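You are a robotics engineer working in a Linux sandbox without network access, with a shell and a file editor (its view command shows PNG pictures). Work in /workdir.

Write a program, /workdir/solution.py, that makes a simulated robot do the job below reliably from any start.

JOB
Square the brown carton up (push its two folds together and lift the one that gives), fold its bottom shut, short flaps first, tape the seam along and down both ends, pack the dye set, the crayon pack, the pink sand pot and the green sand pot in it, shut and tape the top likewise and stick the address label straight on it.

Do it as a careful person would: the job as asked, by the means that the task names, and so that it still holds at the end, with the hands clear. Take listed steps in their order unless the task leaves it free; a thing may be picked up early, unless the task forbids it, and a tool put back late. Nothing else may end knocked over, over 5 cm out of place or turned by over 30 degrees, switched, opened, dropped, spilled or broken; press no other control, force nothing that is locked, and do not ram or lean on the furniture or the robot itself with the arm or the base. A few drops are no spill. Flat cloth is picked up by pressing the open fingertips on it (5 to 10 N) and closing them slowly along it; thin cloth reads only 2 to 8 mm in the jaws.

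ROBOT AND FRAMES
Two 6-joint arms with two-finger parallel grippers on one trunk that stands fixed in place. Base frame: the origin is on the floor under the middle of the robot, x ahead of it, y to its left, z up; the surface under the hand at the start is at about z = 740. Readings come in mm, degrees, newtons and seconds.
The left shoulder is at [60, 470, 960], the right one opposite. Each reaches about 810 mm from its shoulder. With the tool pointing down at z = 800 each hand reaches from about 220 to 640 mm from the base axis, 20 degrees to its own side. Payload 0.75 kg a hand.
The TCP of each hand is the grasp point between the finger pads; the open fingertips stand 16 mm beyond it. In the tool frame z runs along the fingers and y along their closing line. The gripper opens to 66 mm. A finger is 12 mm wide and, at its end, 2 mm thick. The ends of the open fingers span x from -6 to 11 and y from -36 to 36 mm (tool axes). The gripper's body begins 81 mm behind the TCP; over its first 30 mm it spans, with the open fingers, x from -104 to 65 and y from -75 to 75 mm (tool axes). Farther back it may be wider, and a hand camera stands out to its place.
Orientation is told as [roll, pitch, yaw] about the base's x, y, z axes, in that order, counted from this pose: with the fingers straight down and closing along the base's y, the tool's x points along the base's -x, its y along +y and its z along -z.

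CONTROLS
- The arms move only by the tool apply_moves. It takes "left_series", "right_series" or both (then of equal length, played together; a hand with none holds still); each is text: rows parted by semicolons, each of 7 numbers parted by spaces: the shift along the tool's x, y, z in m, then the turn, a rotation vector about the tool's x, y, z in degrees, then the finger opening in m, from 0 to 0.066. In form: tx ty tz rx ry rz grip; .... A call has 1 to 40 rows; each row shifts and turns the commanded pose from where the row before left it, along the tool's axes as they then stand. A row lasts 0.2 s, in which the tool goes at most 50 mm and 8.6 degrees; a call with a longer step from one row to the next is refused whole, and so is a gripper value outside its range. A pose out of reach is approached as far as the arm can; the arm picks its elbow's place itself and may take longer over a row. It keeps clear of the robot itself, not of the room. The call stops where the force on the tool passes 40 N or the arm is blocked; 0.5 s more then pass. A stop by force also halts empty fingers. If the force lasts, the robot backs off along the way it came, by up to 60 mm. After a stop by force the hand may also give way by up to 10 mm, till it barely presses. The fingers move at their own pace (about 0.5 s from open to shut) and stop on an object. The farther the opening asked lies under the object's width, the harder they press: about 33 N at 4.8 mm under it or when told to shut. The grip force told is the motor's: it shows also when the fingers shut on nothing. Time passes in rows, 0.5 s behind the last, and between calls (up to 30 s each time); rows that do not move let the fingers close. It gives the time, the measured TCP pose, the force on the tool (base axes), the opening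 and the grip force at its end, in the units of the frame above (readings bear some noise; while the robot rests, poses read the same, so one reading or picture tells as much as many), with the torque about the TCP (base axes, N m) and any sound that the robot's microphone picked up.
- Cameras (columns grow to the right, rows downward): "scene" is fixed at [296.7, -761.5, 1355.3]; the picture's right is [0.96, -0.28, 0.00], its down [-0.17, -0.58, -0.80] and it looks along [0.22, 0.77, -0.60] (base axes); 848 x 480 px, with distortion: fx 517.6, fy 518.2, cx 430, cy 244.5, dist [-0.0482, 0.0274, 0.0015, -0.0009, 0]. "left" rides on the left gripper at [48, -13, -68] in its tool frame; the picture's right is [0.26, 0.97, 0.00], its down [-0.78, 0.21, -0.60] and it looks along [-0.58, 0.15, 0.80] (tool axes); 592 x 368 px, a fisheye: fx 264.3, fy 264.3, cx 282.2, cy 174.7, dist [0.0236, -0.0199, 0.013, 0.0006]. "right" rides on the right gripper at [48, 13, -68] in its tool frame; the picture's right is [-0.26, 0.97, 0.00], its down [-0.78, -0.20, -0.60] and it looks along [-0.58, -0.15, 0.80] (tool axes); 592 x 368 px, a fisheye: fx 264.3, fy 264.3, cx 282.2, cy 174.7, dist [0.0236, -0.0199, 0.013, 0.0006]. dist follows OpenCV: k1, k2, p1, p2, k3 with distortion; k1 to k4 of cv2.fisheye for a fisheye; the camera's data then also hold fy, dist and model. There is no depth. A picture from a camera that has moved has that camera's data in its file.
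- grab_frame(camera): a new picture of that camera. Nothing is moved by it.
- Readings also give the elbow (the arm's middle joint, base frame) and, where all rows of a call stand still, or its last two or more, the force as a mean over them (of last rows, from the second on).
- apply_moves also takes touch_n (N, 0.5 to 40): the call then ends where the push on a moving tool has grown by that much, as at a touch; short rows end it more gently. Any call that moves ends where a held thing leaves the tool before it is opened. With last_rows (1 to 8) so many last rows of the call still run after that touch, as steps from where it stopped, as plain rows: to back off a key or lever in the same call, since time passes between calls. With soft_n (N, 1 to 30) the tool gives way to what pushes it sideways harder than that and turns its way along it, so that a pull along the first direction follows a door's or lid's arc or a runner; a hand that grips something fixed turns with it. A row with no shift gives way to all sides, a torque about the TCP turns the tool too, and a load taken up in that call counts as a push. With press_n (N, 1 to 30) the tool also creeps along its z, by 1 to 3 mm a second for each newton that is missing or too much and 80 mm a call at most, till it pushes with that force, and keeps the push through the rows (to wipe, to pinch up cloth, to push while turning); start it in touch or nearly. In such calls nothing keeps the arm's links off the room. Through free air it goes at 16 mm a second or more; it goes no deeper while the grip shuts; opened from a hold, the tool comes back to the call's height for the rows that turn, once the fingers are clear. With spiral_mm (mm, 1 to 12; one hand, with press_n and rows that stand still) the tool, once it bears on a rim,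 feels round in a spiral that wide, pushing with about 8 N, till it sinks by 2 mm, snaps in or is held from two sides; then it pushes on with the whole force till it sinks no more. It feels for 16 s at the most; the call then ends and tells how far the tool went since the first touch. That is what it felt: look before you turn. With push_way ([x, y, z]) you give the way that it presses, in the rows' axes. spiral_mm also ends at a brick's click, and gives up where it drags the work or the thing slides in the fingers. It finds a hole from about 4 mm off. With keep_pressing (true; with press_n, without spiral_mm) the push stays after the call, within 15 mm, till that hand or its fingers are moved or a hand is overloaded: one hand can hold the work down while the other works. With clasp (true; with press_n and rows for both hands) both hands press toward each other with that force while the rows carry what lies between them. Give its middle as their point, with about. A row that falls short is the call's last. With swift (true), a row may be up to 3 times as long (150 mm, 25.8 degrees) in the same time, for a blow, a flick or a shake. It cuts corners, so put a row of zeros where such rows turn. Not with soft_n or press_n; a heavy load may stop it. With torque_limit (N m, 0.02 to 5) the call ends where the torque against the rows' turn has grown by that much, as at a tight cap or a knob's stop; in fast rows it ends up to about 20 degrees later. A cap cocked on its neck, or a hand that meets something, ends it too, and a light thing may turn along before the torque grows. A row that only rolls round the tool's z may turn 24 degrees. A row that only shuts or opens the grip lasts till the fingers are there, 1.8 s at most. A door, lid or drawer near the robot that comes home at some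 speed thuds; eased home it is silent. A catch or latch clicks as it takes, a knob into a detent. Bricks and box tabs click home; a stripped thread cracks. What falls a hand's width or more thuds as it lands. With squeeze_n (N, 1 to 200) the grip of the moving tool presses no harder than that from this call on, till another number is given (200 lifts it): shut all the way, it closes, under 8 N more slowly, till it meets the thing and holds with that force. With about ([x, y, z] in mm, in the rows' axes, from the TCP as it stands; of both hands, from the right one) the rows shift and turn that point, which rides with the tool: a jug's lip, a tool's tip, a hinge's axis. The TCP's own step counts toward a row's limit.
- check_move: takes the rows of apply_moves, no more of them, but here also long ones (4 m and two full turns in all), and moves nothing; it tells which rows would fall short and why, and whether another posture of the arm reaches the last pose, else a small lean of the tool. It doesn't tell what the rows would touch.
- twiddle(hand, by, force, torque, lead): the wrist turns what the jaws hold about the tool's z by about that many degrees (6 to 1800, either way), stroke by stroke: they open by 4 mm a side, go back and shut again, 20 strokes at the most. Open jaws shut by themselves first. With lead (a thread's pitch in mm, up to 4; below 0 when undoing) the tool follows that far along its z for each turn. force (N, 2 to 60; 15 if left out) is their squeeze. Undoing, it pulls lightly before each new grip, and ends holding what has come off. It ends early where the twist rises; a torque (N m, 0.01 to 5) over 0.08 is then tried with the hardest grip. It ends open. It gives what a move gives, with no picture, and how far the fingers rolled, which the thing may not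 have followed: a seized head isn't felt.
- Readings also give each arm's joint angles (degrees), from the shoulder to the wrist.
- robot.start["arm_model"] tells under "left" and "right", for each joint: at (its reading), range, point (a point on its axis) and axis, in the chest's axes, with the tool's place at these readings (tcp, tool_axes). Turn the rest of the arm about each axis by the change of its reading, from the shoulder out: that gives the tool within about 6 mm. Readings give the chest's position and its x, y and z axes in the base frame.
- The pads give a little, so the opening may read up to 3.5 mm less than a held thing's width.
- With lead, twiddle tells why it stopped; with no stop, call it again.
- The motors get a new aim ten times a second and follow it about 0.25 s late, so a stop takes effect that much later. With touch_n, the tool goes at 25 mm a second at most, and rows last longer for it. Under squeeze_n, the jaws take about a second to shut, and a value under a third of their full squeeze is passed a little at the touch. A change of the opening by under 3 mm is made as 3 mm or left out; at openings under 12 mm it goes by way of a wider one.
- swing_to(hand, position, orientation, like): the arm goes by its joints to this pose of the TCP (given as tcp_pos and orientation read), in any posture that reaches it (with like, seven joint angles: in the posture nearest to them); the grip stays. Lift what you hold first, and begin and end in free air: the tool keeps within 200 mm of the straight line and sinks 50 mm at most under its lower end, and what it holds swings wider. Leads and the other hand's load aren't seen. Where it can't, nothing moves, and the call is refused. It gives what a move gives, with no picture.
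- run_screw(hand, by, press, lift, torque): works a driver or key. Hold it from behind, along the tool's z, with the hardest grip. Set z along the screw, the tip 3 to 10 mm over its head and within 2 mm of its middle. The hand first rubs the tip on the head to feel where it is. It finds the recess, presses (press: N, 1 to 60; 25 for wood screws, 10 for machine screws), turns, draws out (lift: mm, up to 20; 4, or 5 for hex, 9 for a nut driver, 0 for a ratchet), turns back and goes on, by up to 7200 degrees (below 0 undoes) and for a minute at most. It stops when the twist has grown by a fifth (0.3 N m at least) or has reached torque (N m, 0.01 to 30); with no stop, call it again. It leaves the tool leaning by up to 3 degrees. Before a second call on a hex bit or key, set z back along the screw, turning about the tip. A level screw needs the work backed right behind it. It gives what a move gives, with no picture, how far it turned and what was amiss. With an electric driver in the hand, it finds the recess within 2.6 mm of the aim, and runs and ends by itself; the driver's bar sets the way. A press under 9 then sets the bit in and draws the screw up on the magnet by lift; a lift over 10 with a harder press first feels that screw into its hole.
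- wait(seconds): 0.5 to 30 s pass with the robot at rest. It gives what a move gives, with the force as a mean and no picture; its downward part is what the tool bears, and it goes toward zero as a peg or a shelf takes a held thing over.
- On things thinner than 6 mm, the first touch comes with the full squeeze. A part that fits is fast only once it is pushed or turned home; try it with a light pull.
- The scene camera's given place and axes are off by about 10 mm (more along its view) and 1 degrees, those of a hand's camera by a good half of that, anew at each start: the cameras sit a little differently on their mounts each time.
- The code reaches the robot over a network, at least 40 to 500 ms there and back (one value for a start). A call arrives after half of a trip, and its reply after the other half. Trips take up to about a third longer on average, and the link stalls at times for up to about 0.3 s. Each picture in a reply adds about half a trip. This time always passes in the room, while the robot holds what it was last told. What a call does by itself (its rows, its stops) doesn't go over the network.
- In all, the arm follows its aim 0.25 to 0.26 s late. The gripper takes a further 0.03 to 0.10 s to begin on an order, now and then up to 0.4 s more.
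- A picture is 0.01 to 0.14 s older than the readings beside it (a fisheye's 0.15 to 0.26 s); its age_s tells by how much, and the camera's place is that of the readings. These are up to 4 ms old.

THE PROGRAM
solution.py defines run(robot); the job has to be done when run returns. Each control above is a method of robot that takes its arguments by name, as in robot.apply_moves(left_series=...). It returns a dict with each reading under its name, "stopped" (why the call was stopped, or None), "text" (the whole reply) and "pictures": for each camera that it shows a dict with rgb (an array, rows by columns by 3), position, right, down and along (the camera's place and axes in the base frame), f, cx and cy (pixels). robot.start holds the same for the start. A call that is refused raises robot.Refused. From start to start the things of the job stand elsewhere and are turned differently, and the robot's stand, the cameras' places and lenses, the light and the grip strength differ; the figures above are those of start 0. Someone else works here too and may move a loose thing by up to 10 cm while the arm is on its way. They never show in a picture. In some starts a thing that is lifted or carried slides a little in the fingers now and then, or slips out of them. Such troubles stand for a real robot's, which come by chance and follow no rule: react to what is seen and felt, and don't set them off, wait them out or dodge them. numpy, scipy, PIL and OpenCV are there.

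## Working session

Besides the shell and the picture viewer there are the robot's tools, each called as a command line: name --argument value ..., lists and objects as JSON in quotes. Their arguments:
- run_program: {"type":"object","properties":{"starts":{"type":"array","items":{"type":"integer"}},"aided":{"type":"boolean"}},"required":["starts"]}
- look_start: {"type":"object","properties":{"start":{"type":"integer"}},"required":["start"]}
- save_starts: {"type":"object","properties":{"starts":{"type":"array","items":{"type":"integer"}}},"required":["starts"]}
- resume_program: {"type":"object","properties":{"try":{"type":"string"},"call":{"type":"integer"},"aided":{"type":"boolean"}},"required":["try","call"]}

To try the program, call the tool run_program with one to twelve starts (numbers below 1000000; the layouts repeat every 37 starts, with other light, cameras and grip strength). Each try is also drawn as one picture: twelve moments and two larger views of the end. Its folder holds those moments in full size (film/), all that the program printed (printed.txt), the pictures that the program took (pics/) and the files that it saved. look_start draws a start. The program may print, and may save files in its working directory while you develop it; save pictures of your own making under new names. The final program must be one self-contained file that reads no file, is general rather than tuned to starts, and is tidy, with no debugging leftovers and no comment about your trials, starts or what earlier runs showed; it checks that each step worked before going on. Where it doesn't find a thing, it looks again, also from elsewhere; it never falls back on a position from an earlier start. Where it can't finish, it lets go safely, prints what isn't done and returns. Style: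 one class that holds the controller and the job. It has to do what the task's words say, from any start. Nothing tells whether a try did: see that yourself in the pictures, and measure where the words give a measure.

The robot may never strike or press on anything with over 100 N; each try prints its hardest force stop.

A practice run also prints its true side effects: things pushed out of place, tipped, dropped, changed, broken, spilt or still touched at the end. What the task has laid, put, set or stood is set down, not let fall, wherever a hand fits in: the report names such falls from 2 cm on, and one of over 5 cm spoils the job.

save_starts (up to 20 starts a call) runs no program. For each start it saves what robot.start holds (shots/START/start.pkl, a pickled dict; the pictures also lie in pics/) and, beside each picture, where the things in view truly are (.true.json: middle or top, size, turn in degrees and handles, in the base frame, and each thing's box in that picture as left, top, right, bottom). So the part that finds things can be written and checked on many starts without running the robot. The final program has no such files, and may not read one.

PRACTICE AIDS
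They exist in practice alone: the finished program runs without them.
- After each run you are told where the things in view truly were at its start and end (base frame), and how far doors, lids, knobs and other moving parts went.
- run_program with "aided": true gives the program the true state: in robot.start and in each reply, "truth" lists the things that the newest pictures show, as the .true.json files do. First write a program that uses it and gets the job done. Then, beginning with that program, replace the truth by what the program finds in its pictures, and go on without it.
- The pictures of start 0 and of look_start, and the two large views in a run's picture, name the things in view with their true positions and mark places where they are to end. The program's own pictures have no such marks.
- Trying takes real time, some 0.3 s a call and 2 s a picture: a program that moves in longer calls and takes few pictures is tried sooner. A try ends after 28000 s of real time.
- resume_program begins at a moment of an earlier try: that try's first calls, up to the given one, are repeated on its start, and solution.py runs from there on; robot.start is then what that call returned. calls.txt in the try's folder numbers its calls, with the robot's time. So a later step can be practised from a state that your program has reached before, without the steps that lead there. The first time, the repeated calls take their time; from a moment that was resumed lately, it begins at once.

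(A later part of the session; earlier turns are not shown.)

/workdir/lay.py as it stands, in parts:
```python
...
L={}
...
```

```bash
cd /workdir && cat steps.py; echo =======; cat ctl.py
```

```text
from ctl import *
def square(s,bl=30,br=42,Fc=22,Fd=15,top=95):
    C,a=s.C(); C[2]=740
    L=C-110*a; Rr=C+260*a
    RL=frame(tilt(a,bl),x=-a); RR=frame(tilt(-a,br),x=a)
    s.move(left=W(tool(L-22*a+50*Z,RL),RL,66),right=W(tool(Rr+22*a+50*Z,RR),RR,66),quiet=True)
    s.move(left=W(tool(L-22*a+25*Z,RL)),right=W(tool(Rr+22*a+25*Z,RR)),step=10,quiet=True)
    for h in H: s.touch(h,-35*Z)
    s.move(left=W(s.want['left'][0]+15*a,F=-2*Z),right=W(s.want['right'][0]-20*a,F=-2*Z),step=4,quiet=True)
    s.move(left=[W(F=-Fd*Z),W(F=-Fd*Z+(Fc-8)*a)],right=[W(),W(F=-Fc*a)],fstep=4,quiet=True)
    p0=s.want['right'][0]
    def arc(t): t=np.radians(t); return p0+150*((np.cos(t)-1)*a+(np.sin(t)-.035)*Z)
    s.move(right=W(arc(12)),step=4,quiet=True);s.carton()
    s.move(right=[W(arc(20),F=-12*a),W(arc(30),F=-6*a)],left=W(F=-10*Z+4*a),step=8,quiet=True)
    s.move(right=[W(arc(38),F=-3*a-Z),W(arc(45))],left=W(F=-2*Z),step=10,quiet=True)
    tip=s.want['left'][0]+16*RL[:,2]; RL2=frame(tilt(a,55),x=-a)
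    s.move(left=W(tool(tip+8*Z,RL2),RL2,F=0*Z),turn=4,quiet=True)
    s.move(right=[W(arc(t)) for t in np.linspace(53,top,6)],step=12,quiet=True);s.carton()
    s.call('wait',seconds=10)
    s.move(right=[W(arc(t),F=0*Z) for t in np.linspace(top-8,45,6)]+[W(arc(45)+30*a)],step=15,quiet=True)
    s.move(left=[W(s.want['left'][0]+20*Z-10*a),W(s.want['left'][0]+200*Z-40*a,RL)],right=W(s.want['right'][0]+100*Z+20*a),quiet=True);s.carton()
def ang(s,n): return s.T['brown carton '+n]['now']
def standup(s,End=V(455,-100,0)):
    C,a=s.C(); C[2]=740; b=rot(Z,-90)@a; th=np.radians(ang(s,'left wall')); zb=5+150*np.sin(th)
    E=C+(150*np.cos(th)-50)*a+124*b+zb*Z
    Rf=frame(-b,x=a); Rp=lambda g: rot(-a,g)@Rf; R=Rp(35)
    s.move(right=[W(E+130*Z+60*a,Rp(80)),W(tool(E-7*b+80*Z,R),R),W(tool(E-7*b+14*Z,R))],quiet=True)
    s.go('right',tool(E-28*b,R),step=12); P=tool(E-34*b+26*Z,R); s.go('right',P,g=0,step=8); s.carton()
    pts=[]
    for g in np.linspace(42,90,6):
        t=(g-35)/55; p=P+(End-P)*t; gg=np.radians(90*t**.7); p[2]=740+233*np.sin(gg)+(P[2]-740)*np.cos(gg)+8; pts.append(W(p,Rp(g)))
    for k in (0,2,4): s.move(right=pts[k:k+2],step=15,turn=4); s.carton()
def geo(s):
    """standing carton: corner B (back-left), a along back wall to the right, f outward of back wall"""
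    t=s.T['brown carton back wall']; a=rot(Z,s.T['brown carton']['yaw'])@X; f=rot(Z,90)@a
    c=V(*t['centre']); c[2]=0; return c-110*a-1.75*f,a,f
def box(s):
    """standing carton: centre M, a, f from the truth"""
    t=s.T['brown carton']; a=rot(Z,t['yaw'])@X; f=rot(Z,90)@a
    M=(V(*t['centre'])+V(*s.T['brown carton back wall']['centre']))/2; M[2]=0; return M,a,f
def best(s,h,p,z,x):
    """of the two tool frames with this z and +-x, the one with the smaller wrist roll"""
    c=[frame(z,x=k*x) for k in(1,-1)]
    return min(c,key=lambda R:abs(ik(h,p,R)[5]) if ik(h,p,R) is not None else 999)
def shortflaps(s,zh,top=120,hold=10):
    M,a,f=box(s); out={'left':-a,'right':a}; R={h:best(s,h,M+110*out[h]+zh*Z,tilt(-out[h],40),Z) for h in H}
    def wp(h,ph,r,off):
        p=np.radians(ph); d=np.cos(p)*Z-np.sin(p)*out[h]; n=np.sin(p)*Z+np.cos(p)*out[h]
        return W(tool(M+110*out[h]+zh*Z+r*d+off*n,R[h]),R[h],50)
    s.move(**{h:[wp(h,0,130,50),wp(h,0,58,30)] for h in H},quiet=True)
    s.move(**{h:[wp(h,0,58,8),wp(h,15,56,8),wp(h,30,52,8)] for h in H},step=8); s.carton()
    s.move(**{h:[wp(h,50,48,8),wp(h,70,44,8),wp(h,90,40,8)] for h in H},step=8); s.carton()
    s.move(**{h:[wp(h,105,38,8),wp(h,top,38,8)] for h in H},step=8); s.carton()
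    s.call('wait',seconds=hold); s.carton()
    s.move(**{h:[wp(h,90,40,8),wp(h,45,50,8),wp(h,10,110,30)] for h in H},step=20,quiet=True); s.carton()
def flapW(s,h,hinge,out,ph,r,off,R,g=None,F=None):
    p=np.radians(ph); d=np.cos(p)*Z-np.sin(p)*out; n=np.sin(p)*Z+np.cos(p)*out
    return W(tool(hinge+r*d+off*n,R),R,g,F)
def back(s):
    c=V(*s.T['brown carton back wall']['centre']); c[2]=0; a=rot(Z,s.T['brown carton']['yaw'])@X; f=rot(Z,90)@a
    return c-76.75*f,a,f
def carry(s,h,M2,yaw,lift=2):
    M,a,f=back(s); p,R=s.want[h]; Q=rot(Z,yaw-s.T['brown carton']['yaw'])
    s.move(**{h:[W(p+lift*Z),W(M2+Q@(p-M)+lift*Z,Q@R),W(M2+Q@(p-M)-1*Z)]},turn=4,step=15); s.carton()
    if os.environ.get('DRY'): s.T['brown carton']['yaw']=yaw; s.T['brown carton back wall']['centre']=M2+76.75*Q@f
def closerest(s,zh):
    """R pinches the back flap, left short flap is set. zh = hinge of the short flaps"""
    M,a,f=back(s); RL=frame(tilt(a,45),x=-Z); tip=M+77*f-75*a+(zh+52)*Z
    s.move(left=[W(tool(tip+70*Z-20*a,RL),RL,50),W(tool(tip,RL))],step=20); s.settle('left'); s.go('left',g=0,hold=1); s.carton()
    s.go('right',g=40,hold=2,quiet=True); s.go('right',s.want['right'][0]+45*Z,rot(a,12)@s.want['right'][1],quiet=True); s.carton()
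    M,a,f=back(s); hr=M+110*a+zh*Z; RR=best(s,'right',hr,tilt(-a,42),Z)
    wr=lambda ph,r=55,off=7: flapW(s,'right',hr,a,ph,r,off,RR,56)
    s.move(right=[wr(0,105,-10),wr(0,100,25),wr(0,60,25)],quiet=True)
    for ph in (10,30,50,70,90,112):
        s.move(right=wr(ph),step=8); s.carton()
    s.call('wait',seconds=10); s.carton()
    s.move(right=[wr(70),wr(30,100)],quiet=True); s.carton(); s.save('shorts')
    M,a,f=back(s); hg=M-75*f+10*a+(zh+4)*Z; RF=best(s,'right',hg,tilt(f,35),Z)
    w=lambda ph,r=50,off=7: flapW(s,'right',hg,-f,ph,r,off,RF,56)
    s.move(right=[W(s.want['right'][0]+20*Z),w(0,110,30),w(0,55,25)],quiet=True)
    for ph in (10,30,50,70,90):
        s.move(right=w(ph),step=8); s.carton()
    s.go('right',F=-6*Z); s.carton(); s.save('front')
    s.go('left',g=66,hold=2,quiet=True)
    M,a,f=back(s); hb=M+75*f-75*a+(zh+4)*Z
    wl=lambda ph,r=48,off=5: flapW(s,'left',hb-33*f,f,ph,r,off,RL,66)
    for ph,r in ((0,52),(20,52),(40,50),(60,46),(80,42),(90,42)):
        s.move(left=wl(ph,r),step=8); s.carton()
    s.go('left',F=-10*Z); s.carton()
    s.move(right=W(s.want['right'][0]+100*Z-50*f,F=0*Z),quiet=True); s.carton()
def overbend(s,h,side,zh,k=1,hold=8):
    M,a,f=back(s); hr=M+110*side*a+zh*Z+25*k*f; RR=frame(tilt(k*f,10),x=-k*f)
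    wr=lambda ph,r=45,off=6: flapW(s,h,hr,side*a,ph,r,off,RR,0)
    s.move(**{h:[wr(40,125),wr(50,55,25)]},quiet=True); s.settle(h)
    for ph in (90,115,140,165):
        s.move(**{h:wr(ph)},step=8); s.carton()
    s.call('wait',seconds=hold); s.carton()
    s.move(**{h:[wr(130),wr(100),wr(80,50,40),wr(40,125)]},step=20,quiet=True); s.carton()
def turnbox(s,zh,M2,yaw):
    M,a,f=back(s); tip=M-77*f+(zh+50)*Z; R=best(s,'right',tip,-Z,a)
    s.move(right=[W(tool(tip+70*Z,R),R,50),W(tool(tip,R))],step=20,quiet=True); s.go('right',g=0,hold=1)
    carry(s,'right',M2,yaw); s.go('right',g=50,hold=1,quiet=True); s.by('right',55*Z,quiet=True); s.carton()
def longflaps(s,zh,x=-30,skew=25):
    M,a,f=back(s); out={'left':f,'right':-f}; hg={h:M+75*out[h]+x*a+(zh+4)*Z for h in H}
    RL={'left':frame(rot(f,skew)@tilt(-f,35) if (rot(f,skew)@tilt(-f,35))@a>0 else rot(f,-skew)@tilt(-f,35),x=-f),'right':best(s,'right',hg['right'],tilt(f,45),Z)}
    if RL['left'][2,0]>0: RL['left']=RL['left']@rot(Z,180)
    w=lambda h,ph,r=52,off=7,F=0: flapW(s,h,hg[h],out[h],ph,r,off,RL[h],60,-F*(np.cos(np.radians(ph))*out[h]+np.sin(np.radians(ph))*Z))
    s.move(**{h:[w(h,0,115,40),w(h,0,58,30)] for h in H},quiet=True)
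    for ph,F in ((0,0),(10,5),(30,7),(50,7),(70,7),(88,8)):
        s.move(**{h:w(h,ph,F=F) for h in H},step=8); s.carton()
    s.call('wait',seconds=8); s.carton()
    M,a,f=back(s); RT=frame(tilt(rot(Z,-10)@a,52),x=-Z); tip=M-72*a+(zh+7)*Z
    s.move(left=[w('left',60),w('left',40,60,20),W(tool(tip+75*Z+5*f,RT),RT,66)],quiet=True); s.carton(); s.settle('left')
    s.move(left=W(tool(tip+5*Z+5*f,RT),F=-5*Z),step=10); s.carton(); s.go('left',F=-12*Z); s.carton()
    s.move(right=[W(s.want['right'][0]+30*Z,F=0*Z),W(s.want['right'][0]+100*Z-80*f)],quiet=True); s.carton()
def pickgun(s):
    R=ori([0,25,10]); s.go('right',V(420,-500,960),R,quiet=True); s.pic('right')
    t=s.T['red tape gun']; G=V(*t['centre']); u=rot(Z,t['yaw'])@X; v=np.cross(Z,u); Rg=np.column_stack([u,v,Z])
    R=frame(tilt(u,28),y=v); P=G-40*u-17*v; P[2]=746; P=tool(P,R); s.gunhome=(P,R)
    s.Rtg=frame(tilt(u,34),y=v).T@Rg
    s.go('right',P+70*Z,R,g=50,quiet=True); s.settle('right')
    s.go('right',P,step=15); s.go('right',g=0); s.gunfix()
    s.by('right',150*Z,F=4*Z,step=15); s.gunfix()
class Gun:
    def __init__(g,s,zt=913.75):
        g.s=s; g.known=set(s.T); g.zt=zt; g.fix(); g.box()
    def box(g):
        s=g.s; g.M,g.a,g.f=box(s)
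    def fix(g): g.ro,g.Rtg=g.s.gunfix(); g.s.at['right']=g.ro
    def at(g,x,z,al,y=0,**k): R=gunR(-g.a,al)@g.Rtg.T; return W(g.M+x*g.a+y*g.f+(g.zt+z)*Z-R@g.ro,R,**k)
    def rep(g,c=True):
        s,a,f=g.s,g.a,g.f; G,R=s.gunpose(); r=G+R@V(141,-50,0)-g.M-g.zt*Z
        print('   roller a,f,z',V(r@a,r@f,r[2]),'alpha %.0f'%np.degrees(np.arctan2(-R[2,0],R[:,0]@a)),'w',V(R[:,2]@a,R[:,2]@f,R[2,2])*57.3)
        if c: s.carton()
        for k in s.T:
            if k not in g.known: print('   NEW',s.T[k])
def putgun(s):
    P,R=s.gunhome; s.at['right']=np.zeros(3)
    s.move(right=[W(P+200*Z,R,F=4*Z)],step=25,turn=5,quiet=True); s.move(right=W(P+45*Z),step=20,quiet=True); s.move(right=W(P+3*Z,F=0*Z),step=8); s.go('right',g=50,hold=1,quiet=True); s.by('right',90*Z,quiet=True)
    print(s.T['red tape gun'])
def lookend(s,tag=None):
    M,a,f=box(s); x=rot(Z,-25)@a; R=frame(-Z,x=x); p=M+185*a-60*f+880*Z
    s.move(right=[W(p+60*Z-80*f,R,66),W(p)],quiet=True); s.pic('right',tag)
def longflaps2(s,zh):
    M,a,f=box(s); zl=zh+4; oL=13*f; oR=-7*f
    RR=frame(tilt(-a,36),x=-Z); RL=frame(tilt(a,48),x=-Z); RT=frame(tilt(a,22),x=-Z)
    pr=M-77*f-45*a+(zl+45)*Z+oR; pl=M+77*f-80*a+zl*Z+oL
    s.move(right=[W(tool(pr+75*Z,RR),RR,50),W(tool(pr,RR))],left=[W(tool(pl+35*f+110*Z,RL),RL,0),W(tool(pl+35*f+55*Z,RL))],step=20,quiet=True); s.settle(); s.go('right',g=0,hold=1,quiet=True); s.go('right',F=-6*Z+2*f); s.carton()
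    for d,z,F in ((0,54,3),(22,50,5),(38,36,3),(44,18,1),(44,4,0)):
        s.move(left=W(tool(pl-d*f+z*Z,RL),F=-F*f-(5-F)*Z),step=8); s.carton()
    need(s,'back bottom flap',85)
    s.move(left=[W(tool(pl-40*f+2*Z,RT),RT),W(F=-18*Z)]); s.carton(); s.move(right=W(F=0*Z,g=40),quiet=True)
    M,a,f=box(s); pr=M-77*f-45*a+zl*Z+oR
    s.move(right=[W(tool(pr+95*Z,RR)),W(tool(pr+95*Z-35*f,RR),g=0),W(tool(pr+55*Z-30*f,RR))],step=20,quiet=True)
    for d,z,F in ((0,54,3),(22,48,5),(38,36,3),(46,18,1),(48,2,0)):
        s.move(right=W(tool(pr+d*f+z*Z,RR),F=F*f-(5-F)*Z),left=W(F=-18*Z-.6*F*f),step=8); s.carton()
    need(s,'front bottom flap',85); s.go('right',F=-10*Z,quiet=True); s.call('wait',seconds=6); s.carton()
    M,a,f=box(s); tip=M-80*a+(zl+2)*Z+oL; RT=frame(tilt(a,24),x=-Z)
    s.move(right=[W(s.want['right'][0]+55*Z,F=0*Z),W(s.want['right'][0]+100*Z-80*f+80*a)],quiet=True)
    s.move(left=[W(s.want['left'][0]+65*Z,F=0*Z),W(tool(tip+65*Z,RT),RT,g=66)],step=15,quiet=True); s.carton(); s.settle('left')
    s.move(left=W(tool(tip,RT),F=-8*Z),step=10,quiet=True); s.go('left',F=-16*Z); s.carton()
def need(s,n,v):
    if ang(s,n)<v and not os.environ.get('DRY'): s.pic('scene'); raise RuntimeError(n)
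=======
from lib import *
LAG=V(.17,.58,.36,.2,.2,.25); BIAS=V(0,-.25,0,0,0,0)
def slerp(A,B,t): return A@Rot.from_rotvec(np.radians(rvec(A.T@B))*t).as_matrix()
def iknear(h,p,R,near):
    q=ik(h,p,R)
    if q is None: return None
    c=[q,q*V(1,1,1,1,-1,1)+V(0,0,0,180,0,180)]; c=[near+(x-near+180)%360-180 for x in c]
    return min(c,key=lambda x:np.abs(x-near)[3:].sum())
class W:
    def __init__(s,p=None,R=None,g=None,F=None): s.p,s.R,s.g,s.F=p,R,g,F
class Ctl(Dev):
    def __init__(s,robot):
        Dev.__init__(s,robot); s.at={h:np.zeros(3) for h in H}
        s.want={h:s.pose(h) for h in H}; s.qw={h:s.q(h) for h in H}; s.F={h:np.zeros(3) for h in H}; s.way={h:np.zeros(6) for h in H}; s.trim={h:BIAS.copy() for h in H}
    def show(s,hs=H,tag=''):
        for h in hs:
            print(f"[{s.n}|{s.r['time_s']:.0f}] {tag} {h[0]} p={s.pose(h)[0]} e={s.pose(h)[0]-s.want[h][0]} eo={rvec(s.pose(h)[1]@s.want[h][1].T)} F={s.force(h)} g={s.r[h+'_grip_width']}/{s.r[h+'_grasp_force']}", (s.r['stopped'] or '')[:60], s.r.get('sound',''))
    def joints(s,h,p,R,near=None):
        near=s.qw[h] if near is None else near
        q=iknear(h,p,R,near)
        if q is None or (q<LIM[:,0]).any() or (q>LIM[:,1]).any(): raise RuntimeError(f'unreachable {h} {p} {rpy(R)} {q}')
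        return q
    def swing(s,h,p,R,flip=False):
        q=ik(h,p,R,flip); print('swing',s.q(h),'->',q)
        r=s.call('swing_to',hand=h,position=[float(x) for x in p],orientation=[float(x) for x in rpy(R)],like=[float(x) for x in np.insert(q,2,0)])
        s.reset(h); s.want[h]=s.cmd[h]=(p,R); s.show([h]); print(s.q(h))
    def move(s,step=30,turn=6,hold=0,quiet=False,fstep=6,comp=True,**kw):
        hs=[h for h in H if h in kw]; Ws={h:kw.pop(h) for h in hs}
        Ws={h:w if isinstance(w,list) else [w] for h,w in Ws.items()}
        n=max(len(w) for w in Ws.values()); Ws={h:w+[W()]*(n-len(w)) for h,w in Ws.items()}
        cur={h:(*s.want[h],s.grip[h],s.F[h]) for h in hs}; pts={h:[] for h in hs}
        qs={h:s.qw[h] for h in hs}
        for i in range(n):
            nx={h:tuple(c if v is None else v for v,c in zip((Ws[h][i].p,Ws[h][i].R,Ws[h][i].g,Ws[h][i].F),cur[h])) for h in hs}
            tw={}; sw={}
            for h in hs:
                a,b=cur[h],nx[h]; D=a[1].T@b[1]; c=np.cross(Z,D[:,2]); an=np.degrees(np.arctan2(np.linalg.norm(c),D[2,2]))
                sw[h]=unit(c)*an if an>1e-6 else np.zeros(3); t0=rvec(Rot.from_rotvec(np.radians(sw[h])).as_matrix().T@D)[2]
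                for t in (t0,t0-360*np.sign(t0)):
                    q=qs[h]
                    for u in np.linspace(0,1,2+int((an+abs(t))/15))[1:]:
                        q1=iknear(h,a[0]+(b[0]-a[0])*u,a[1]@Rot.from_rotvec(np.radians(sw[h]*u)).as_matrix()@rot(Z,t*u),q); q=q if q1 is None else q1
                    if abs(q[5])<175: break
                tw[h]=t; qs[h]=q
            m=max(1,int(np.ceil(max(max(np.linalg.norm(nx[h][0]-cur[h][0])/step,np.hypot(np.linalg.norm(sw[h]),tw[h])/turn,np.linalg.norm(nx[h][3]-cur[h][3])/fstep) for h in hs)-1e-6)))
            for h in hs:
                a,b=cur[h],nx[h]
                for k in range(1,m+1): t=k/m; pts[h].append((a[0]+(b[0]-a[0])*t,a[1]@Rot.from_rotvec(np.radians(sw[h]*t)).as_matrix()@rot(Z,tw[h]*t),b[2],a[3]+(b[3]-a[3])*t))
            cur=nx
        return s.play(pts,hold,quiet,comp,**kw)
    def solve(s,h,p,R,near,sign=0):
        q=ik(h,p,R)
        if q is None: raise RuntimeError(f'unreachable {h} {p} {rpy(R)}')
        c=[x for x in (q,ik(h,p,R,True)) if (x>LIM[:,0]).all() and (x<LIM[:,1]).all() and x[4]*sign>=0]
        if not c: raise RuntimeError(f'unreachable {h} {p} {rpy(R)} {q}')
        return min(c,key=lambda x:np.abs(x-near)[3:].sum())
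    def fly(s,speed=1.,sign=0,quiet=False,**kw):
        hs=[h for h in H if h in kw]; Ws={h:kw.pop(h) for h in hs}; Ws={h:w if isinstance(w,list) else [w] for h,w in Ws.items()}
        n=max(len(w) for w in Ws.values()); pts={h:[] for h in hs}; cur={h:(s.qw[h],s.grip[h],s.F[h]) for h in hs}
        for i in range(n):
            nx={}; m=1
            for h in hs:
                w=Ws[h][i] if i<len(Ws[h]) else W(); q0=cur[h][0]; p,R=fk(h,q0)[:2]
                q=s.solve(h,p if w.p is None else w.p,R if w.R is None else w.R,q0,sign); nx[h]=(q,cur[h][1] if w.g is None else w.g,cur[h][2] if w.F is None else w.F)
                P=[fk(h,q0+(q-q0)*t)[:2] for t in np.linspace(0,1,9)]
                m=max(m,max(max(np.linalg.norm(a[0]-b[0])/30,np.linalg.norm(rvec(a[1].T@b[1]))/6) for a,b in zip(P,P[1:]))*8/speed,np.abs(q-q0).max()/8/speed)
            m=int(np.ceil(m))
            for h in hs:
                for k in range(1,m+1):
                    q=cur[h][0]+(nx[h][0]-cur[h][0])*k/m; pts[h].append((*fk(h,q)[:2],nx[h][1],cur[h][2]+(nx[h][2]-cur[h][2])*k/m,q))
            cur=nx
        return s.play(pts,0,quiet,True,**kw)
    def play(s,pts,hold,quiet,comp,**kw):
        seq={}; hs=list(pts)
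        for h in hs:
            q0=s.qw[h]; way=s.way[h]; seq[h]=[]
            for p,R,g,F,*q in pts[h]+[pts[h][-1]]*hold:
                q=q[0] if q else s.joints(h,p,R,q0); way=np.clip(way+(q-q0)/.12,-1,1) if comp else way; q0=q
                qc=q+s.trim[h]+way*LAG+(np.degrees(jac(h,q).T@np.r_[F,np.cross(R@s.at[h],F)/1000]/KQ) if F.any() else 0)
                seq[h].append((*fk(h,qc)[:2],g,(p,R),F,way,q))
        rows={h:[] for h in hs}; last={h:s.cmd[h] for h in hs}
        for i in range(len(seq[hs[0]])):
            m=int(max(max(np.linalg.norm(seq[h][i][0]-last[h][0])/49,np.linalg.norm(rvec(last[h][1].T@seq[h][i][1]))/8.4) for h in hs))+1
            for h in hs:
                e=seq[h][i]
                for k in range(1,m+1): rows[h].append((last[h][0]+(e[0]-last[h][0])*k/m,slerp(last[h][1],e[1],k/m),*e[2:]))
                last[h]=e[:2]
        for a in range(0,len(rows[hs[0]]),40):
            ser={}
            for h in hs:
                txt=[];p,R=s.cmd[h]
                for p1,R1,g,want,F,way,q in rows[h][a:a+40]:
                    txt.append(' '.join('%.6f'%v for v in [*(R.T@(p1-p)/1000),*rvec(R.T@R1),g/1000])); p,R=p1,R1
                ser[h+'_series']=';'.join(txt); s.cmd[h]=(p,R); s.grip[h]=g; s.want[h]=want; s.F[h]=F; s.way[h]=way; s.qw[h]=q
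            r=s.call('apply_moves',**ser,**kw)
            if not quiet or r['stopped']: s.show(hs)
            extra=[k for k in r if not any(k.startswith(x) for x in('left_','right_','chest','left joints','right joints')) and k not in('stopped','text','time_s','truth','pictures','stops so far') and not k.startswith('stopped in')]
            if extra: print('    ',str({k:r[k] for k in extra})[:250])
            if any('out of reach' in k for k in extra): r['stopped']=r['stopped'] or 'short'
            if r['stopped'] or 'press_n' in kw or 'soft_n' in kw:
                for h in hs: s.reset(h)
                if r['stopped']: return r
        return r
    def reset(s,h):
        s.cmd[h]=s.want[h]=s.pose(h); s.qw[h]=iknear(h,*s.pose(h),s.q(h)); s.qw[h]=s.q(h) if s.qw[h] is None else s.qw[h]; s.F[h]=np.zeros(3); s.way[h]=np.zeros(6)
    def go(s,h,p=None,R=None,g=None,F=None,**kw): return s.move(**{h:W(p,R,g,F)},**kw)
    def by(s,h,d,g=None,F=None,**kw): return s.go(h,s.want[h][0]+V(*d),g=g,F=F,**kw)
    def settle(s,hs=H,n=2,tol=1.2,quiet=True):
        if isinstance(hs,str): hs=[hs]
        for i in range(n):
            todo=[h for h in hs if np.linalg.norm(s.pose(h)[0]-s.want[h][0])>tol]
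            if not todo: break
            for h in todo:
                e=s.joints(h,*s.want[h])-iknear(h,*s.pose(h),s.qw[h]); big=np.abs(e)>.08
                s.trim[h]=np.clip(s.trim[h]+np.where(big,e,0),-1.5,1.5); s.way[h]=np.where(big,np.sign(e),s.way[h])
            s.move(**{h:W() for h in todo},quiet=quiet,hold=1)
    def touch(s,h,d,n=5,step=4,**kw):
        r=s.by(h,d,step=step,touch_n=n,**kw); return s.pose(h)[0] if r['stopped'] else None
    def load(s,name):
        qw=s.qw; Dev.load(s,name)
        if s.qw is qw: s.qw={h:s.q(h) for h in H}
    def C(s):
        t=s.T['brown carton']; a=rot(Z,t['yaw'])@X; return V(*t['centre']),a
    def gunpose(s):
        if os.environ.get('DRY'):
            p,T=s.pose('right'); R=T@s.Rtg; return p+T@V(-165,-42,98)-R@V(141,-50,0),R
        t=s.T['red tape gun']; G=V(*t['centre']); hd=V(*t['handles'][0])-G
        from scipy.optimize import least_squares
        R0_=s.pose('right')[1]@s.Rtg
        def f(x):
            R=Rot.from_rotvec(x).as_matrix()@R0_
            return np.r_[R@V(-93.4,-17,0)-hd,(np.degrees(np.arccos(np.clip(R[2,2],-1,1)))-t['tilt']),np.hypot(*R[:2,0])*((np.degrees(np.arctan2(R[1,0],R[0,0]))-t['yaw']+180)%360-180)]
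        R=Rot.from_rotvec(least_squares(f,np.zeros(3)).x).as_matrix()@R0_
        return G,R
    def gunfix(s,tag=''):
        G,R=s.gunpose(); p,T=s.pose('right'); ro=G+R@V(141,-50,0)
        print('   gun',tag,'roller',ro,'in tool',T.T@(ro-p),'slip(u,v,w)',rvec(s.Rtg.T@T.T@R),'alpha %.0f'%np.degrees(np.arcsin(-R[2,0])),'w',np.round(R[:,2]*57.3))
        return T.T@(ro-p),T.T@R
def gunR(d,al):
    u=-(np.cos(np.radians(al))*d+np.sin(np.radians(al))*Z); w=np.cross(Z,d); return np.column_stack([u,np.cross(w,u),w])
```

```bash
cd /workdir && cat cal/m.py cal/f.py cal/h.py; echo ======; cat lay.py; ls shots/9 shots/9/pics; cat mont.py ortho.py
```

```text
import sys,glob; sys.path.insert(0,'/workdir')
from lib import *
from scipy.optimize import least_squares
def load(d):
    S=[]
    for f in sorted(glob.glob(d+'/*_left*.pkl')+glob.glob(d+'/*_right*.pkl')):
        c,t,r=pickle.load(open(f,'rb')); h='left' if '_left' in os.path.basename(f) else 'right'
        S.append(dict(h=h,c=c,t=t,r=r,q=np.delete(V(*r[h+'_joint angles']),2),p=V(*r[h+'_tcp_pos']),R=ori(r[h+'_orientation']),f=f))
    return S
sift=cv2.SIFT_create(1500,contrastThreshold=.02)
def feats(e):
    rgb=e['c']['rgb']; g=cv2.cvtColor(rgb,cv2.COLOR_RGB2GRAY); m=(cv2.blur(g,(9,9))>55).astype(np.uint8); m=cv2.erode(m,np.ones((5,5),np.uint8))
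    k,d=sift.detectAndCompute(g,m); d=np.sqrt(d/d.sum(1,keepdims=True)); e['uv']=np.array([x.pt for x in k])-.25; e['d']=d
    e['w']=rays(e['c'],e['uv']); e['A']=cam_axes(e['c']); e['b']=e['w']@e['A'].T; e['o']=V(*e['c']['position'])
def match(a,b):
    S=a['d']@b['d'].T; t=unit(b['o']-a['o']); n=np.cross(a['w'],t); n/=np.linalg.norm(n,axis=1)[:,None]
    ok=(np.abs(n@b['w'].T)<.17)&((a['w']@t)[:,None]>(b['w']@t)[None]-.1)
    D=np.sqrt(np.maximum(2-2*np.where(ok,S,0),0)); j=D.argmin(1); p=np.partition(D,1,axis=1); i=np.arange(len(j))
    k=(p[:,0]<.72*p[:,1])&(D.argmin(0)[j]==i)&(p[:,0]<.45)
    return i[k],j[k]
def pairs(S):
    for e in S: feats(e)
    I=[];J=[];A=[];B=[]
    for i in range(len(S)):
        for j in range(i):
            if np.linalg.norm(S[i]['o']-S[j]['o'])<25: continue
            u,v=match(S[i],S[j]); I+=[i]*len(u);J+=[j]*len(u);A.append(S[i]['b'][u]);B.append(S[j]['b'][v])
    return np.array(I),np.array(J),np.vstack(A),np.vstack(B)
def epi(M,O,Rs):
    I,J,A,B=M; a=np.einsum('nij,nj->ni',Rs[I],A); b=np.einsum('nij,nj->ni',Rs[J],B); t=O[J]-O[I]
    n1=np.cross(t,a); n2=np.cross(t,b); return 264*(n1*b).sum(1)/np.sqrt((n1**2).sum(1)+(n2**2).sum(1))
if __name__=='__main__':
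    S=load(sys.argv[1]); t0=time.time(); M=pairs(S); print(len(S),len(M[0]),time.time()-t0,[len(e['uv']) for e in S]); print(np.bincount(M[0],minlength=len(S))+np.bincount(M[1],minlength=len(S)))
    for e in S[:3]+S[-2:]:
        p,R=fk(e['h'],e['q'])[:2]; print(e['h'],p-e['p'],rvec(R@e['R'].T),'cam in tool',e['R'].T@(e['o']-e['p']),np.round(e['A']@e['R'],3).ravel().tolist())
    pickle.dump((S,M),open('/tmp/cal_%s.pk'%sys.argv[1].split('start')[-1],'wb'))
from m import *
import scipy.sparse as sp
def res(a,b,t):
    n1=np.cross(t,a); n2=np.cross(t,b); return 264*(n1*b).sum(1)/np.sqrt((n1**2).sum(1)+(n2**2).sum(1))
def normal(M,O,Rs,sc):
    I,J,A,B=M; a=np.einsum('nij,nj->ni',Rs[I],A); b=np.einsum('nij,nj->ni',Rs[J],B); t=O[J]-O[I]; r=res(a,b,t); e=1e-4
    dt=np.column_stack([(res(a,b,t+e*x)-r)/e for x in np.eye(3)]); k=np.radians(e)
    da=np.column_stack([(res(a+k*np.cross(x,a),b,t)-r)/e for x in np.eye(3)]); db=np.column_stack([(res(a,b+k*np.cross(x,b),t)-r)/e for x in np.eye(3)])
    w=1/(1+(r/sc)**2); n=len(r); cols=np.hstack([6*I[:,None]+np.arange(6),6*J[:,None]+np.arange(6)])
    Jm=sp.csr_matrix(((np.hstack([-dt,da,dt,db])*w[:,None]).ravel(),(np.repeat(np.arange(n),12),cols.ravel())),shape=(n,6*len(O)))
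    return (Jm.T@Jm).toarray(),Jm.T@(w*r),r
def free(S,M):
    O0=np.array([e['o'] for e in S]); R0=np.array([e['A'].T for e in S]); x=np.zeros((len(S),6)); P=np.tile(V(1,1,1,100,100,100)/15**2,len(S))
    for sc in (20,15,10,7,5,3,2,1.5,1,1,1,1,1,1,1):
        Rs=Rot.from_rotvec(np.radians(x[:,3:])).as_matrix()@R0; Hh,g,r=normal(M,O0+x[:,:3],Rs,sc); k=1/sc**2
        x-=np.linalg.solve(Hh*k+np.diag(P),g*k+P*x.ravel()).reshape(-1,6)
    print('inl',np.mean(abs(r)<1.5),'med',np.median(abs(r))); return x,O0+x[:,:3],Rs,Hh
if __name__=='__main__':
    S,M=pickle.load(open(f'/tmp/cal_{sys.argv[1]}.pk','rb')); x,O,Rs,Hh=free(S,M)
    for e,v in zip(S,x): print(e['h'][0],e['q'],v[:3],np.round(v[3:],2).tolist())
    pickle.dump((x,O,Rs,Hh),open(f'/tmp/free_{sys.argv[1]}.pk','wb'))
from f import *
from g import chain
np.set_printoptions(precision=2)
def campose(e,th,d):
    h=e['h']; p0,R0=fk(h,e['q'])[:2]; p,R=fk(h,e['q']+th[:6]+d)[:2]
    return p+R@(R0.T@(e['o']-p0)+th[6:9]), R@rot_(th[9:])@R0.T@e['A'].T
def rot_(v): return Rot.from_rotvec(np.radians(v)).as_matrix()
def calib(S,M,sd=.2):
    n=len(S); x=np.zeros(24+6*n); P=1/np.r_[[1.5,1,1,2.5,2.5,2.5,5,5,5,.5,.5,.5]*2,[sd]*(6*n)]**2; B=np.zeros((6*n,len(x)))
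    for i,e in enumerate(S):
        h=e['h']; k=12*(h=='right'); p,R=fk(h,e['q'])[:2]; J=jac(h,e['q']); J[:3]=np.radians(1000*J[:3]+np.cross(J[3:].T,e['o']-p).T)
        B[6*i:6*i+6,k:k+6]=B[6*i:6*i+6,24+6*i:30+6*i]=J; B[6*i:6*i+3,k+6:k+9]=B[6*i+3:6*i+6,k+9:k+12]=R
    for sc in (20,15,10,7,5,4,3,2,1.5,1,1,1,1,1):
        C=[campose(e,x[12*(e['h']=='right'):][:12],x[24+6*i:30+6*i]) for i,e in enumerate(S)]; O=np.array([c[0] for c in C]); Rs=np.array([c[1] for c in C])
        Hh,g,r=normal(M,O,Rs,sc); k=1/sc**2; N=B.T@Hh@B*k+np.diag(P)
        x-=np.linalg.solve(N,B.T@g*k+P*x)
    return x,O,Rs,r,np.linalg.inv(N)
def sub(S,M,idx):
    m=-np.ones(len(S),int); m[idx]=np.arange(len(idx)); k=(m[M[0]]>=0)&(m[M[1]]>=0); return [S[i] for i in idx],(m[M[0][k]],m[M[1][k]],M[2][k],M[3][k])
def tips(x):
    o=[]
    for h,k in (('left',0),('right',12)):
        for p,R in ((V(380,-80,930),ori([0,0,0])),(V(400,-100,770),ori([0,0,45]))):
            p=p+(150*Y if h=='left' else 0); q=ik(h,p,R); o.append(fk(h,q+x[k:k+6])[0]-p)
    return np.ravel(o)
if __name__=='__main__':
  for k in (9,1):
    S,M=pickle.load(open(f'/tmp/cal_{k}.pk','rb')); x,O,Rs,r,C=calib(S,M); print(k,np.mean(abs(r)<1.5),np.median(abs(r))); print(x[:24].reshape(2,12)); print('sd',np.sqrt(np.diag(C))[:24].reshape(2,12)); d=x[24:].reshape(-1,6); print('d rms',d.std(0),tips(x))
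    pickle.dump((x,O,Rs,None),open(f'/tmp/par_{k}.pk','wb'))
    way=np.array([np.sign(S[i]['q']-S[i-1]['q']) for i in range(32)]); tau=np.array([chain(e['h'],e['q']) for e in S]); ok=np.arange(32)%16>0
    print('way',[round(np.polyfit(way[ok,j],d[ok,j],1)[0],2) for j in range(6)],'tau',[round(np.polyfit(tau[ok,j],d[ok,j],1)[0],2) for j in range(1,6)])
    rng=np.random.default_rng(0)
    for n in (8,8,8,6,6,6,4,4):
        idx=np.r_[np.sort(rng.choice(16,n,False)),16+np.sort(rng.choice(16,n,False))]; x2=calib(*sub(S,M,idx))[0]; print(n,np.round(tips(x2)-tips(x),1).tolist())
======
import json,glob,pickle,numpy as np
L={}
for i in range(37):
    T={}
    for c in ('scene','left','right'):
        for t in json.load(open(f'/workdir/shots/{i}/pics/000_{c}.true.json'))['things']:
            n=t['name']
            if n=='sand pot': n+=' 1' if 'sand pot 0' in T and T['sand pot 0']['centre']!=t['centre'] else ' 0'
            T[n]=t
    L[i]=T
shots/9:
pics
start.pkl

shots/9/pics:
000_left.json
000_left.png
000_left.true.json
000_right.json
000_right.png
000_right.true.json
000_scene.json
000_scene.png
000_scene.true.json
import sys,glob
from PIL import Image,ImageDraw
# mont.py out cols width files...
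out,cols,w=sys.argv[1],int(sys.argv[2]),int(sys.argv[3]); fs=sys.argv[4:]
ims=[Image.open(f).convert('RGB') for f in fs]; h=max(int(m.height*w/m.width) for m in ims)
W=Image.new('RGB',(w*cols,h*((len(ims)+cols-1)//cols)))
for i,(m,f) in enumerate(zip(ims,fs)):
    m=m.resize((w,int(m.height*w/m.width)),Image.LANCZOS); ImageDraw.Draw(m).text((3,3),f.split('/')[-1],fill='yellow'); W.paste(m,((i%cols)*w,(i//cols)*h))
W.save(out)
from lib import *
def ortho(c,x0,x1,y0,y1,z,s=4,grid=20,org=None,yaw=0):
    xs=np.arange(x0,x1,1/s);ys=np.arange(y1,y0,-1/s);gx,gy=np.meshgrid(xs,ys)
    P=np.column_stack([gx.ravel(),gy.ravel(),np.full(gx.size,z)])
    if org is not None: P=P@rot(Z,yaw).T+V(org[0],org[1],0)
    uv=project(c,P).astype(np.float32)
    im=cv2.remap(c['rgb'],uv[:,0].reshape(gx.shape),uv[:,1].reshape(gx.shape),cv2.INTER_CUBIC)
    im=np.ascontiguousarray(im[...,::-1])
    if grid:
        ov=im.copy()
        for x in np.arange(np.ceil(x0/grid)*grid,x1,grid):
            u=int((x-x0)*s);cv2.line(ov,(u,0),(u,im.shape[0]),(255,255,0),1);cv2.putText(im,str(int(x)),(u+2,12),0,.4,(0,255,255))
        for y in np.arange(np.ceil(y0/grid)*grid,y1,grid):
            v=int((y1-y)*s);cv2.line(ov,(0,v),(im.shape[1],v),(255,255,0),1);cv2.putText(im,str(int(y)),(2,v-2),0,.4,(0,255,255))
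        im=cv2.addWeighted(im,.8,ov,.2,0)
    return im
def ld(f): return pickle.load(open(f,'rb'))
def plane(c,O,ex,ey,x0,x1,y0,y1,s=3,grid=20,gain=1.):
    xs=np.arange(x0,x1,1/s);ys=np.arange(y1,y0,-1/s);gx,gy=np.meshgrid(xs,ys)
    P=O+gx.reshape(-1,1)*ex+gy.reshape(-1,1)*ey
    uv=project(c,P).astype(np.float32)
    im=cv2.remap(c['rgb'],uv[:,0].reshape(gx.shape),uv[:,1].reshape(gx.shape),cv2.INTER_CUBIC)
    im=np.ascontiguousarray((255*(im[...,::-1]/255.)**(1/gain)).astype(np.uint8))
    if grid:
        ov=im.copy()
        for x in np.arange(np.ceil(x0/grid)*grid,x1,grid):
            u=int((x-x0)*s);cv2.line(ov,(u,0),(u,im.shape[0]),(255,255,0),1);cv2.putText(im,str(int(x)),(u+2,12),0,.35,(0,255,255))
        for y in np.arange(np.ceil(y0/grid)*grid,y1,grid):
            v=int((y1-y)*s);cv2.line(ov,(0,v),(im.shape[1],v),(255,255,0),1);cv2.putText(im,str(int(y)),(2,v-2),0,.35,(0,255,255))
        im=cv2.addWeighted(im,.8,ov,.2,0)
    return im
def last(k=1):
    import glob; return sorted(glob.glob('/workdir/runs/*'),key=lambda d:int(d.split('/')[-1].split('_')[0]))[-k]
```

View /workdir/start0/pics/000_scene.png

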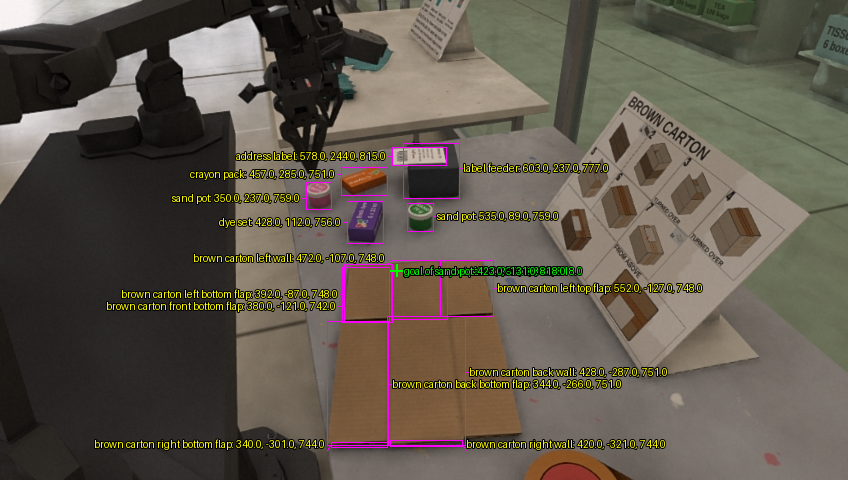

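```bash
cd /workdir && cat lib.py | head -80; python3 -c "
from lay import *
for i in range(37):
    T=L[i]; g=lambda n:(('%4d %4d %4d'%(T[n]['centre'][0],T[n]['centre'][1],T[n].get('yaw',0))) if n in T else '   -    -    -')
    if i==0: print(list(T))
    print('%2d'%i,'|'.join(g(n) for n in ['brown carton','dye set','crayon pack','sand pot 0','sand pot 1','address label','red tape gun','leaflet']))
"; ls runs | tail -8; ls runs/056_start9 | head -60
```

```text
import numpy as np, time, os, pickle, cv2
from scipy.spatial.transform import Rotation as Rot
np.set_printoptions(precision=1,suppress=True,linewidth=200)
R0=np.diag([-1.,1,-1])
def V(*a): return np.array(a,float)
X,Y,Z=np.eye(3)
def unit(v): return np.asarray(v,float)/np.linalg.norm(v)
def ori(o): return Rot.from_euler('xyz',o,degrees=True).as_matrix()@R0
def rpy(R): return Rot.from_matrix(R@R0).as_euler('xyz',degrees=True)
def rot(ax,deg): return Rot.from_rotvec(unit(ax)*np.radians(deg)).as_matrix()
def rvec(R): return np.degrees(Rot.from_matrix(R).as_rotvec())
def frame(z,y=None,x=None):
    z=unit(z)
    if y is not None:
        x=unit(np.cross(y,z)); y=np.cross(z,x)
    else:
        y=unit(np.cross(z,x)); x=np.cross(y,z)
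    return np.column_stack([x,y,z])
LIM=np.array([[-175,175],[-104,70],[2,178],[-175,175],[-105,126],[-175,175]],float)
def ik(h,p,R,flip=False):
    """joint angles (6) ; None when out of reach"""
    if h=='left':
        M=np.diag([1.,-1,1]); p=M@p; R=M@R@M
    w=p-200*R[:,2]-V(60,-470,960)
    q1=np.degrees(np.arctan2(w[1],w[0])); r=np.hypot(w[0],w[1]); d=np.hypot(r,w[2])
    a,b=305.94,300
    if d>a+b-0.5: return None
    el=np.degrees(np.arccos((d*d-a*a-b*b)/(2*a*b)))
    up=np.degrees(np.arctan2(r,w[2]))-np.degrees(np.arccos((a*a+d*d-b*b)/(2*a*d)))
    q2=up-11.31; q3=el+11.31
    F=rot(Z,q1)@rot(Y,q2+q3)
    e=Rot.from_matrix(F.T@R).as_euler('ZYZ',degrees=True)
    if flip: e=V((e[0]+360)%360-180,-e[1],(e[2]+360)%360-180)
    return V(q1,q2,q3,*e)
def fk(h,q):
    F=rot(Z,q[0])@rot(Y,q[1]); e=V(60,-470,960)+F@V(60,0,300)
    F=F@rot(Y,q[2]); w=e+F@V(0,0,300)
    R=F@rot(Z,q[3])@rot(Y,q[4])@rot(Z,q[5]); p=w+200*R[:,2]
    if h=='left':
        M=np.diag([1.,-1,1]); return M@p,M@R@M,M@e,M@w
    return p,R,e,w
def jac(h,q):
    p,R=fk(h,q)[:2];J=np.zeros((6,6))
    for i in range(6):
        d=q.copy();d[i]+=.01;p1,R1=fk(h,d)[:2];J[:3,i]=(p1-p)/1000/np.radians(.01);J[3:,i]=rvec(R1@R.T)/.01
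    return J
KQ=V(72,300,260,70,90,9)
def loaded(h,p,R,F,at=None):
    q=ik(h,p,R);M=np.zeros(3) if at is None else np.cross((at-p)/1000,F)
    return fk(h,q+np.degrees(jac(h,q).T@np.r_[F,M]/KQ))[:2]
CAM={'right':(V(48,13,-68),V(-.26,.97,0),V(-.58,-.15,.8)),'left':(V(48,-13,-68),V(.26,.97,0),V(-.58,.15,.8))}
def cam_axes(c): return np.array([c['right'],c['down'],c['along']],float)
def project(c,P):
    q=(np.atleast_2d(P)-np.array(c['position']))@cam_axes(c).T
    K=np.array([[c['f'],0,c['cx']],[0,c['fy'],c['cy']],[0,0,1.]]);d=np.array(c['dist'],float)
    if c['model']=='fisheye':
        r=np.hypot(q[:,0],q[:,1])+1e-9; t=np.arctan2(r,q[:,2]); td=t*(1+d[0]*t**2+d[1]*t**4+d[2]*t**6+d[3]*t**8)
        return np.column_stack([c['cx']+c['f']*td*q[:,0]/r,c['cy']+c['fy']*td*q[:,1]/r])
    return cv2.projectPoints(q,np.zeros(3),np.zeros(3),K,d)[0][:,0]
def rays(c,uv):
    uv=np.atleast_2d(np.array(uv,float));d=np.array(c['dist'],float)
    if c['model']=='fisheye':
        x=(uv[:,0]-c['cx'])/c['f'];y=(uv[:,1]-c['cy'])/c['fy'];td=np.hypot(x,y)+1e-9;t=td.copy()
        for _ in range(8): t=td/(1+d[0]*t**2+d[1]*t**4+d[2]*t**6+d[3]*t**8)
        q=np.column_stack([np.sin(t)*x/td,np.sin(t)*y/td,np.cos(t)])
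    else:
        K=np.array([[c['f'],0,c['cx']],[0,c['fy'],c['cy']],[0,0,1.]])
        n=cv2.undistortPoints(uv[:,None],K,d)[:,0];q=np.column_stack([n,np.ones(len(n))]);q/=np.linalg.norm(q,axis=1)[:,None]
    return q@cam_axes(c)
def on_plane(c,uv,z):
    r=rays(c,uv);p=np.array(c['position']);return p+r*((z-p[2])/r[:,2])[:,None]
H=('left','right')
def tool(tip,R): return tip-16*R[:,2]
def tilt(d,deg): return -Z*np.cos(np.radians(deg))+unit(d)*np.sin(np.radians(deg))
class Dev:
    def __init__(s,robot):
        import sys; sys.stdout=open('log.txt','w',buffering=1)
        s.robot=robot; s.r=robot.start; s.n=0; s.log=[]
        s.cmd={h:s.pose(h) for h in H}; s.grip={h:66. for h in H}; s.T={}; s.note(s.r)
    def note(s,r):
['brown carton', 'dye set', 'brown carton inside', 'crayon pack', 'sand pot 0', 'sand pot 1', 'address label', 'label feeder', 'brown carton left bottom flap', 'brown carton front bottom flap', 'brown carton back bottom flap', 'brown carton left wall', 'brown carton right bottom flap', 'brown carton back wall', 'brown carton right wall', 'brown carton left top flap']
 0  464 -141 -104| 428  112   67| 457  285 -161| 350  237  131| 535   89  -62| 578  244 -103|   -    -    -|   -    -    -
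 1  412 -152  -95| 480  259  137| 339  110 -112| 483  127    9| 347  278  121| 601  114  -89|   -    -    -| 760 -188  -81
 2    -    -    -| 570  -16    3| 441   72  169| 358  229  -61| 319  110  -34| 555   90  -90|   -    -    -|   -    -    -
 3  444 -247  -67| 317  -10  -91| 439  -27  150| 367  145  -46| 286   94  -68| 600   49  -67|   -    -    -|   -    -    -
 4  419 -223   13| 533  214 -175| 338   11 -124| 448  107   71| 368  147   85| 544   37  -79|   -    -    -|   -    -    -
 5  480 -150 -113| 445  104 -112| 461  228   71| 372  226  120| 431  346 -105| 634  144 -117|   -    -    -|   -    -    -
 6  478 -139  -80| 471  307  132| 353  101    8| 354  189  -13| 494   72  -82| 642  158 -104|   -    -    -|   -    -    -
 7  365   30  -54| 311  353 -177| 444  246 -174| 318  256  157| 479  351  -52| 563  171  -92|   -    -    -|   -    -    -
 8  410 -125  -90| 307  108  -90| 401   52   14| 334  235   51| 442  179  -70| 555  140  -90|   -    -    -|   -    -    -
 9  437  -64  -93| 321  134  102| 460  193  107| 335  304  -78| 422  339  -13| 611  151 -103|   -    -    -|   -    -    -
10  346 -218  -89| 237  104   91| 348  289  154| 359   71  -28| 421  173  160| 535   58  -63|   -    -    -|   -    -    -
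11  334 -193  -57| 315  146  168| 511    9 -126| 311  269   51| 278   30  115| 442  181  -83|   -    -    -|   -    -    -
12    -    -    -| 240   12 -170| 598  -34  175| 388   21  -91| 307  101  125| 548  116 -108|   -    -    -|   -    -    -
13  341  -85  -91| 307   91    5| 332  319  116| 348  181   -3| 525   30   -3| 439  242 -106|   -    -    -|   -    -    -
14  471 -189  -79| 358  236  -60| 518   30  146| 392   17  129| 472  137 -106| 633   94 -105|   -    -    -|   -    -    -
15  460  -25  -90| 365  175  -86| 475  206   64| 401  333  -64| 492  332   77| 605  240  -90|   -    -    -|   -    -    -
16  390 -116  -94| 352  132  -60| 440   62   90| 288  337   20| 488  221  -30| 568  104 -105|   -    -    -|   -    -    -
17  371 -139  -82| 325   73  -79| 455   64  -84| 365  223   62| 585 -106  117| 517  253 -114|   -    -    -|   -    -    -
18  378 -259  -97| 447  175   88| 345   68  -93| 337  220  -46| 471  -51   84| 544  111  -77|   -    -    -|   -    -    -
19    -    -    -| 305  -39   -3| 480    2  117| 614  -64  -97| 466  193 -150| 597  113 -103|   -    -    -|   -    -    -
20    -    -    -| 302   92  -81| 464  285 -110| 290  293  -57| 435   80 -111| 621  102  -56|   -    -    -|   -    -    -
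21  518 -209  -85| 365  -55  -81| 513   53  -37| 325   76  178| 406  101   51| 634  127  -88|   -    -    -|   -    -    -
22  402 -158  -67| 323  119 -121| 425  114  -78| 376  331   76| 446  217   -1| 561  207 -104|   -    -    -|   -    -    -
23  410 -125  -90| 263  164  -83| 460   22    1| 429  146  115| 383  276   55| 555  140  -90|   -    -    -|   -    -    -
24  367 -237  -97| 299  -10   91| 414  -35    3| 377   95  100| 446  233  -96| 522   92  -77|   -    -    -| 712 -372  -95
25  417 -223  -56| 313  -38  165| 297  256   85| 430   26    8| 351  145   88| 541   58 -101|   -    -    -|   -    -    -
26  460 -268  -63| 360  -22    2| 501   34   17| 555  203  -53| 604   60  122| 648  -97  -81| 494 -646   10|   -    -    -
27  436 -184  -88| 353   74   29| 363  199  -49| 424  305  -76| 501  123   64| 609  137 -113|   -    -    -|   -    -    -
28  383 -138  -85| 329   36  -13| 456  165 -113| 303  244   17| 496   42  -30| 596   58  -98|   -    -    -|   -    -    -
29  410  -75  -90| 587   20  109| 451  151  112| 357  195  -26| 303  110 -174| 555  190  -90|   -    -    -|   -    -    -
30    -    -    -| 444  -40  -82| 434   71  177| 529   16  175| 408  233  179| 616   40  -91|   -    -    -|   -    -    -
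31  510 -125  -90| 410  277   -3| 407   88  -21| 569   52   45| 547  214  -78| 655  140  -90|   -    -    -|   -    -    -
32  403  -98  -95| 444   84  164| 489  225 -165| 289  230  154| 335   84  -12| 619   85  -79|   -    -    -|   -    -    -
33  499 -232  -55| 408  227  -45| 326  100  170| 399  -10 -175| 479   62   98| 599  -11  -61|   -    -    -|   -    -    -
34  383 -157  -78| 457  221  116| 548   27 -100| 390  346 -125| 417  100  -96| 660  109 -106|   -    -    -|   -    -    -
35  370 -135  -74| 298   66  145| 411   64  -79| 260  221  124| 352  166    0| 531  205  -63|   -    -    -|   -    -    -
36  410 -125  -90| 272  110  -68| 443   75  -71| 310  287  109| 546   22  -73| 555  140  -90|   -    -    -|   -    -    -
054_start9
055_start9
056_start1
056_start2
056_start9
057_start9
058_start9
059_start9
003_left.pkl
005_left.pkl
007_left.pkl
009_left.pkl
011_left.pkl
013_left.pkl
015_left.pkl
017_left.pkl
019_left.pkl
021_left.pkl
023_left.pkl
025_left.pkl
027_left.pkl
029_left.pkl
032_left.pkl
034_left.pkl
037_right.pkl
039_right.pkl
041_right.pkl
043_right.pkl
045_right.pkl
047_right.pkl
049_right.pkl
051_right.pkl
053_right.pkl
055_right.pkl
057_right.pkl
059_right.pkl
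061_right.pkl
063_right.pkl
065_right.pkl
067_right.pkl
calls.txt
film
film.png
log.txt
pics
printed.txt
solution.py
```

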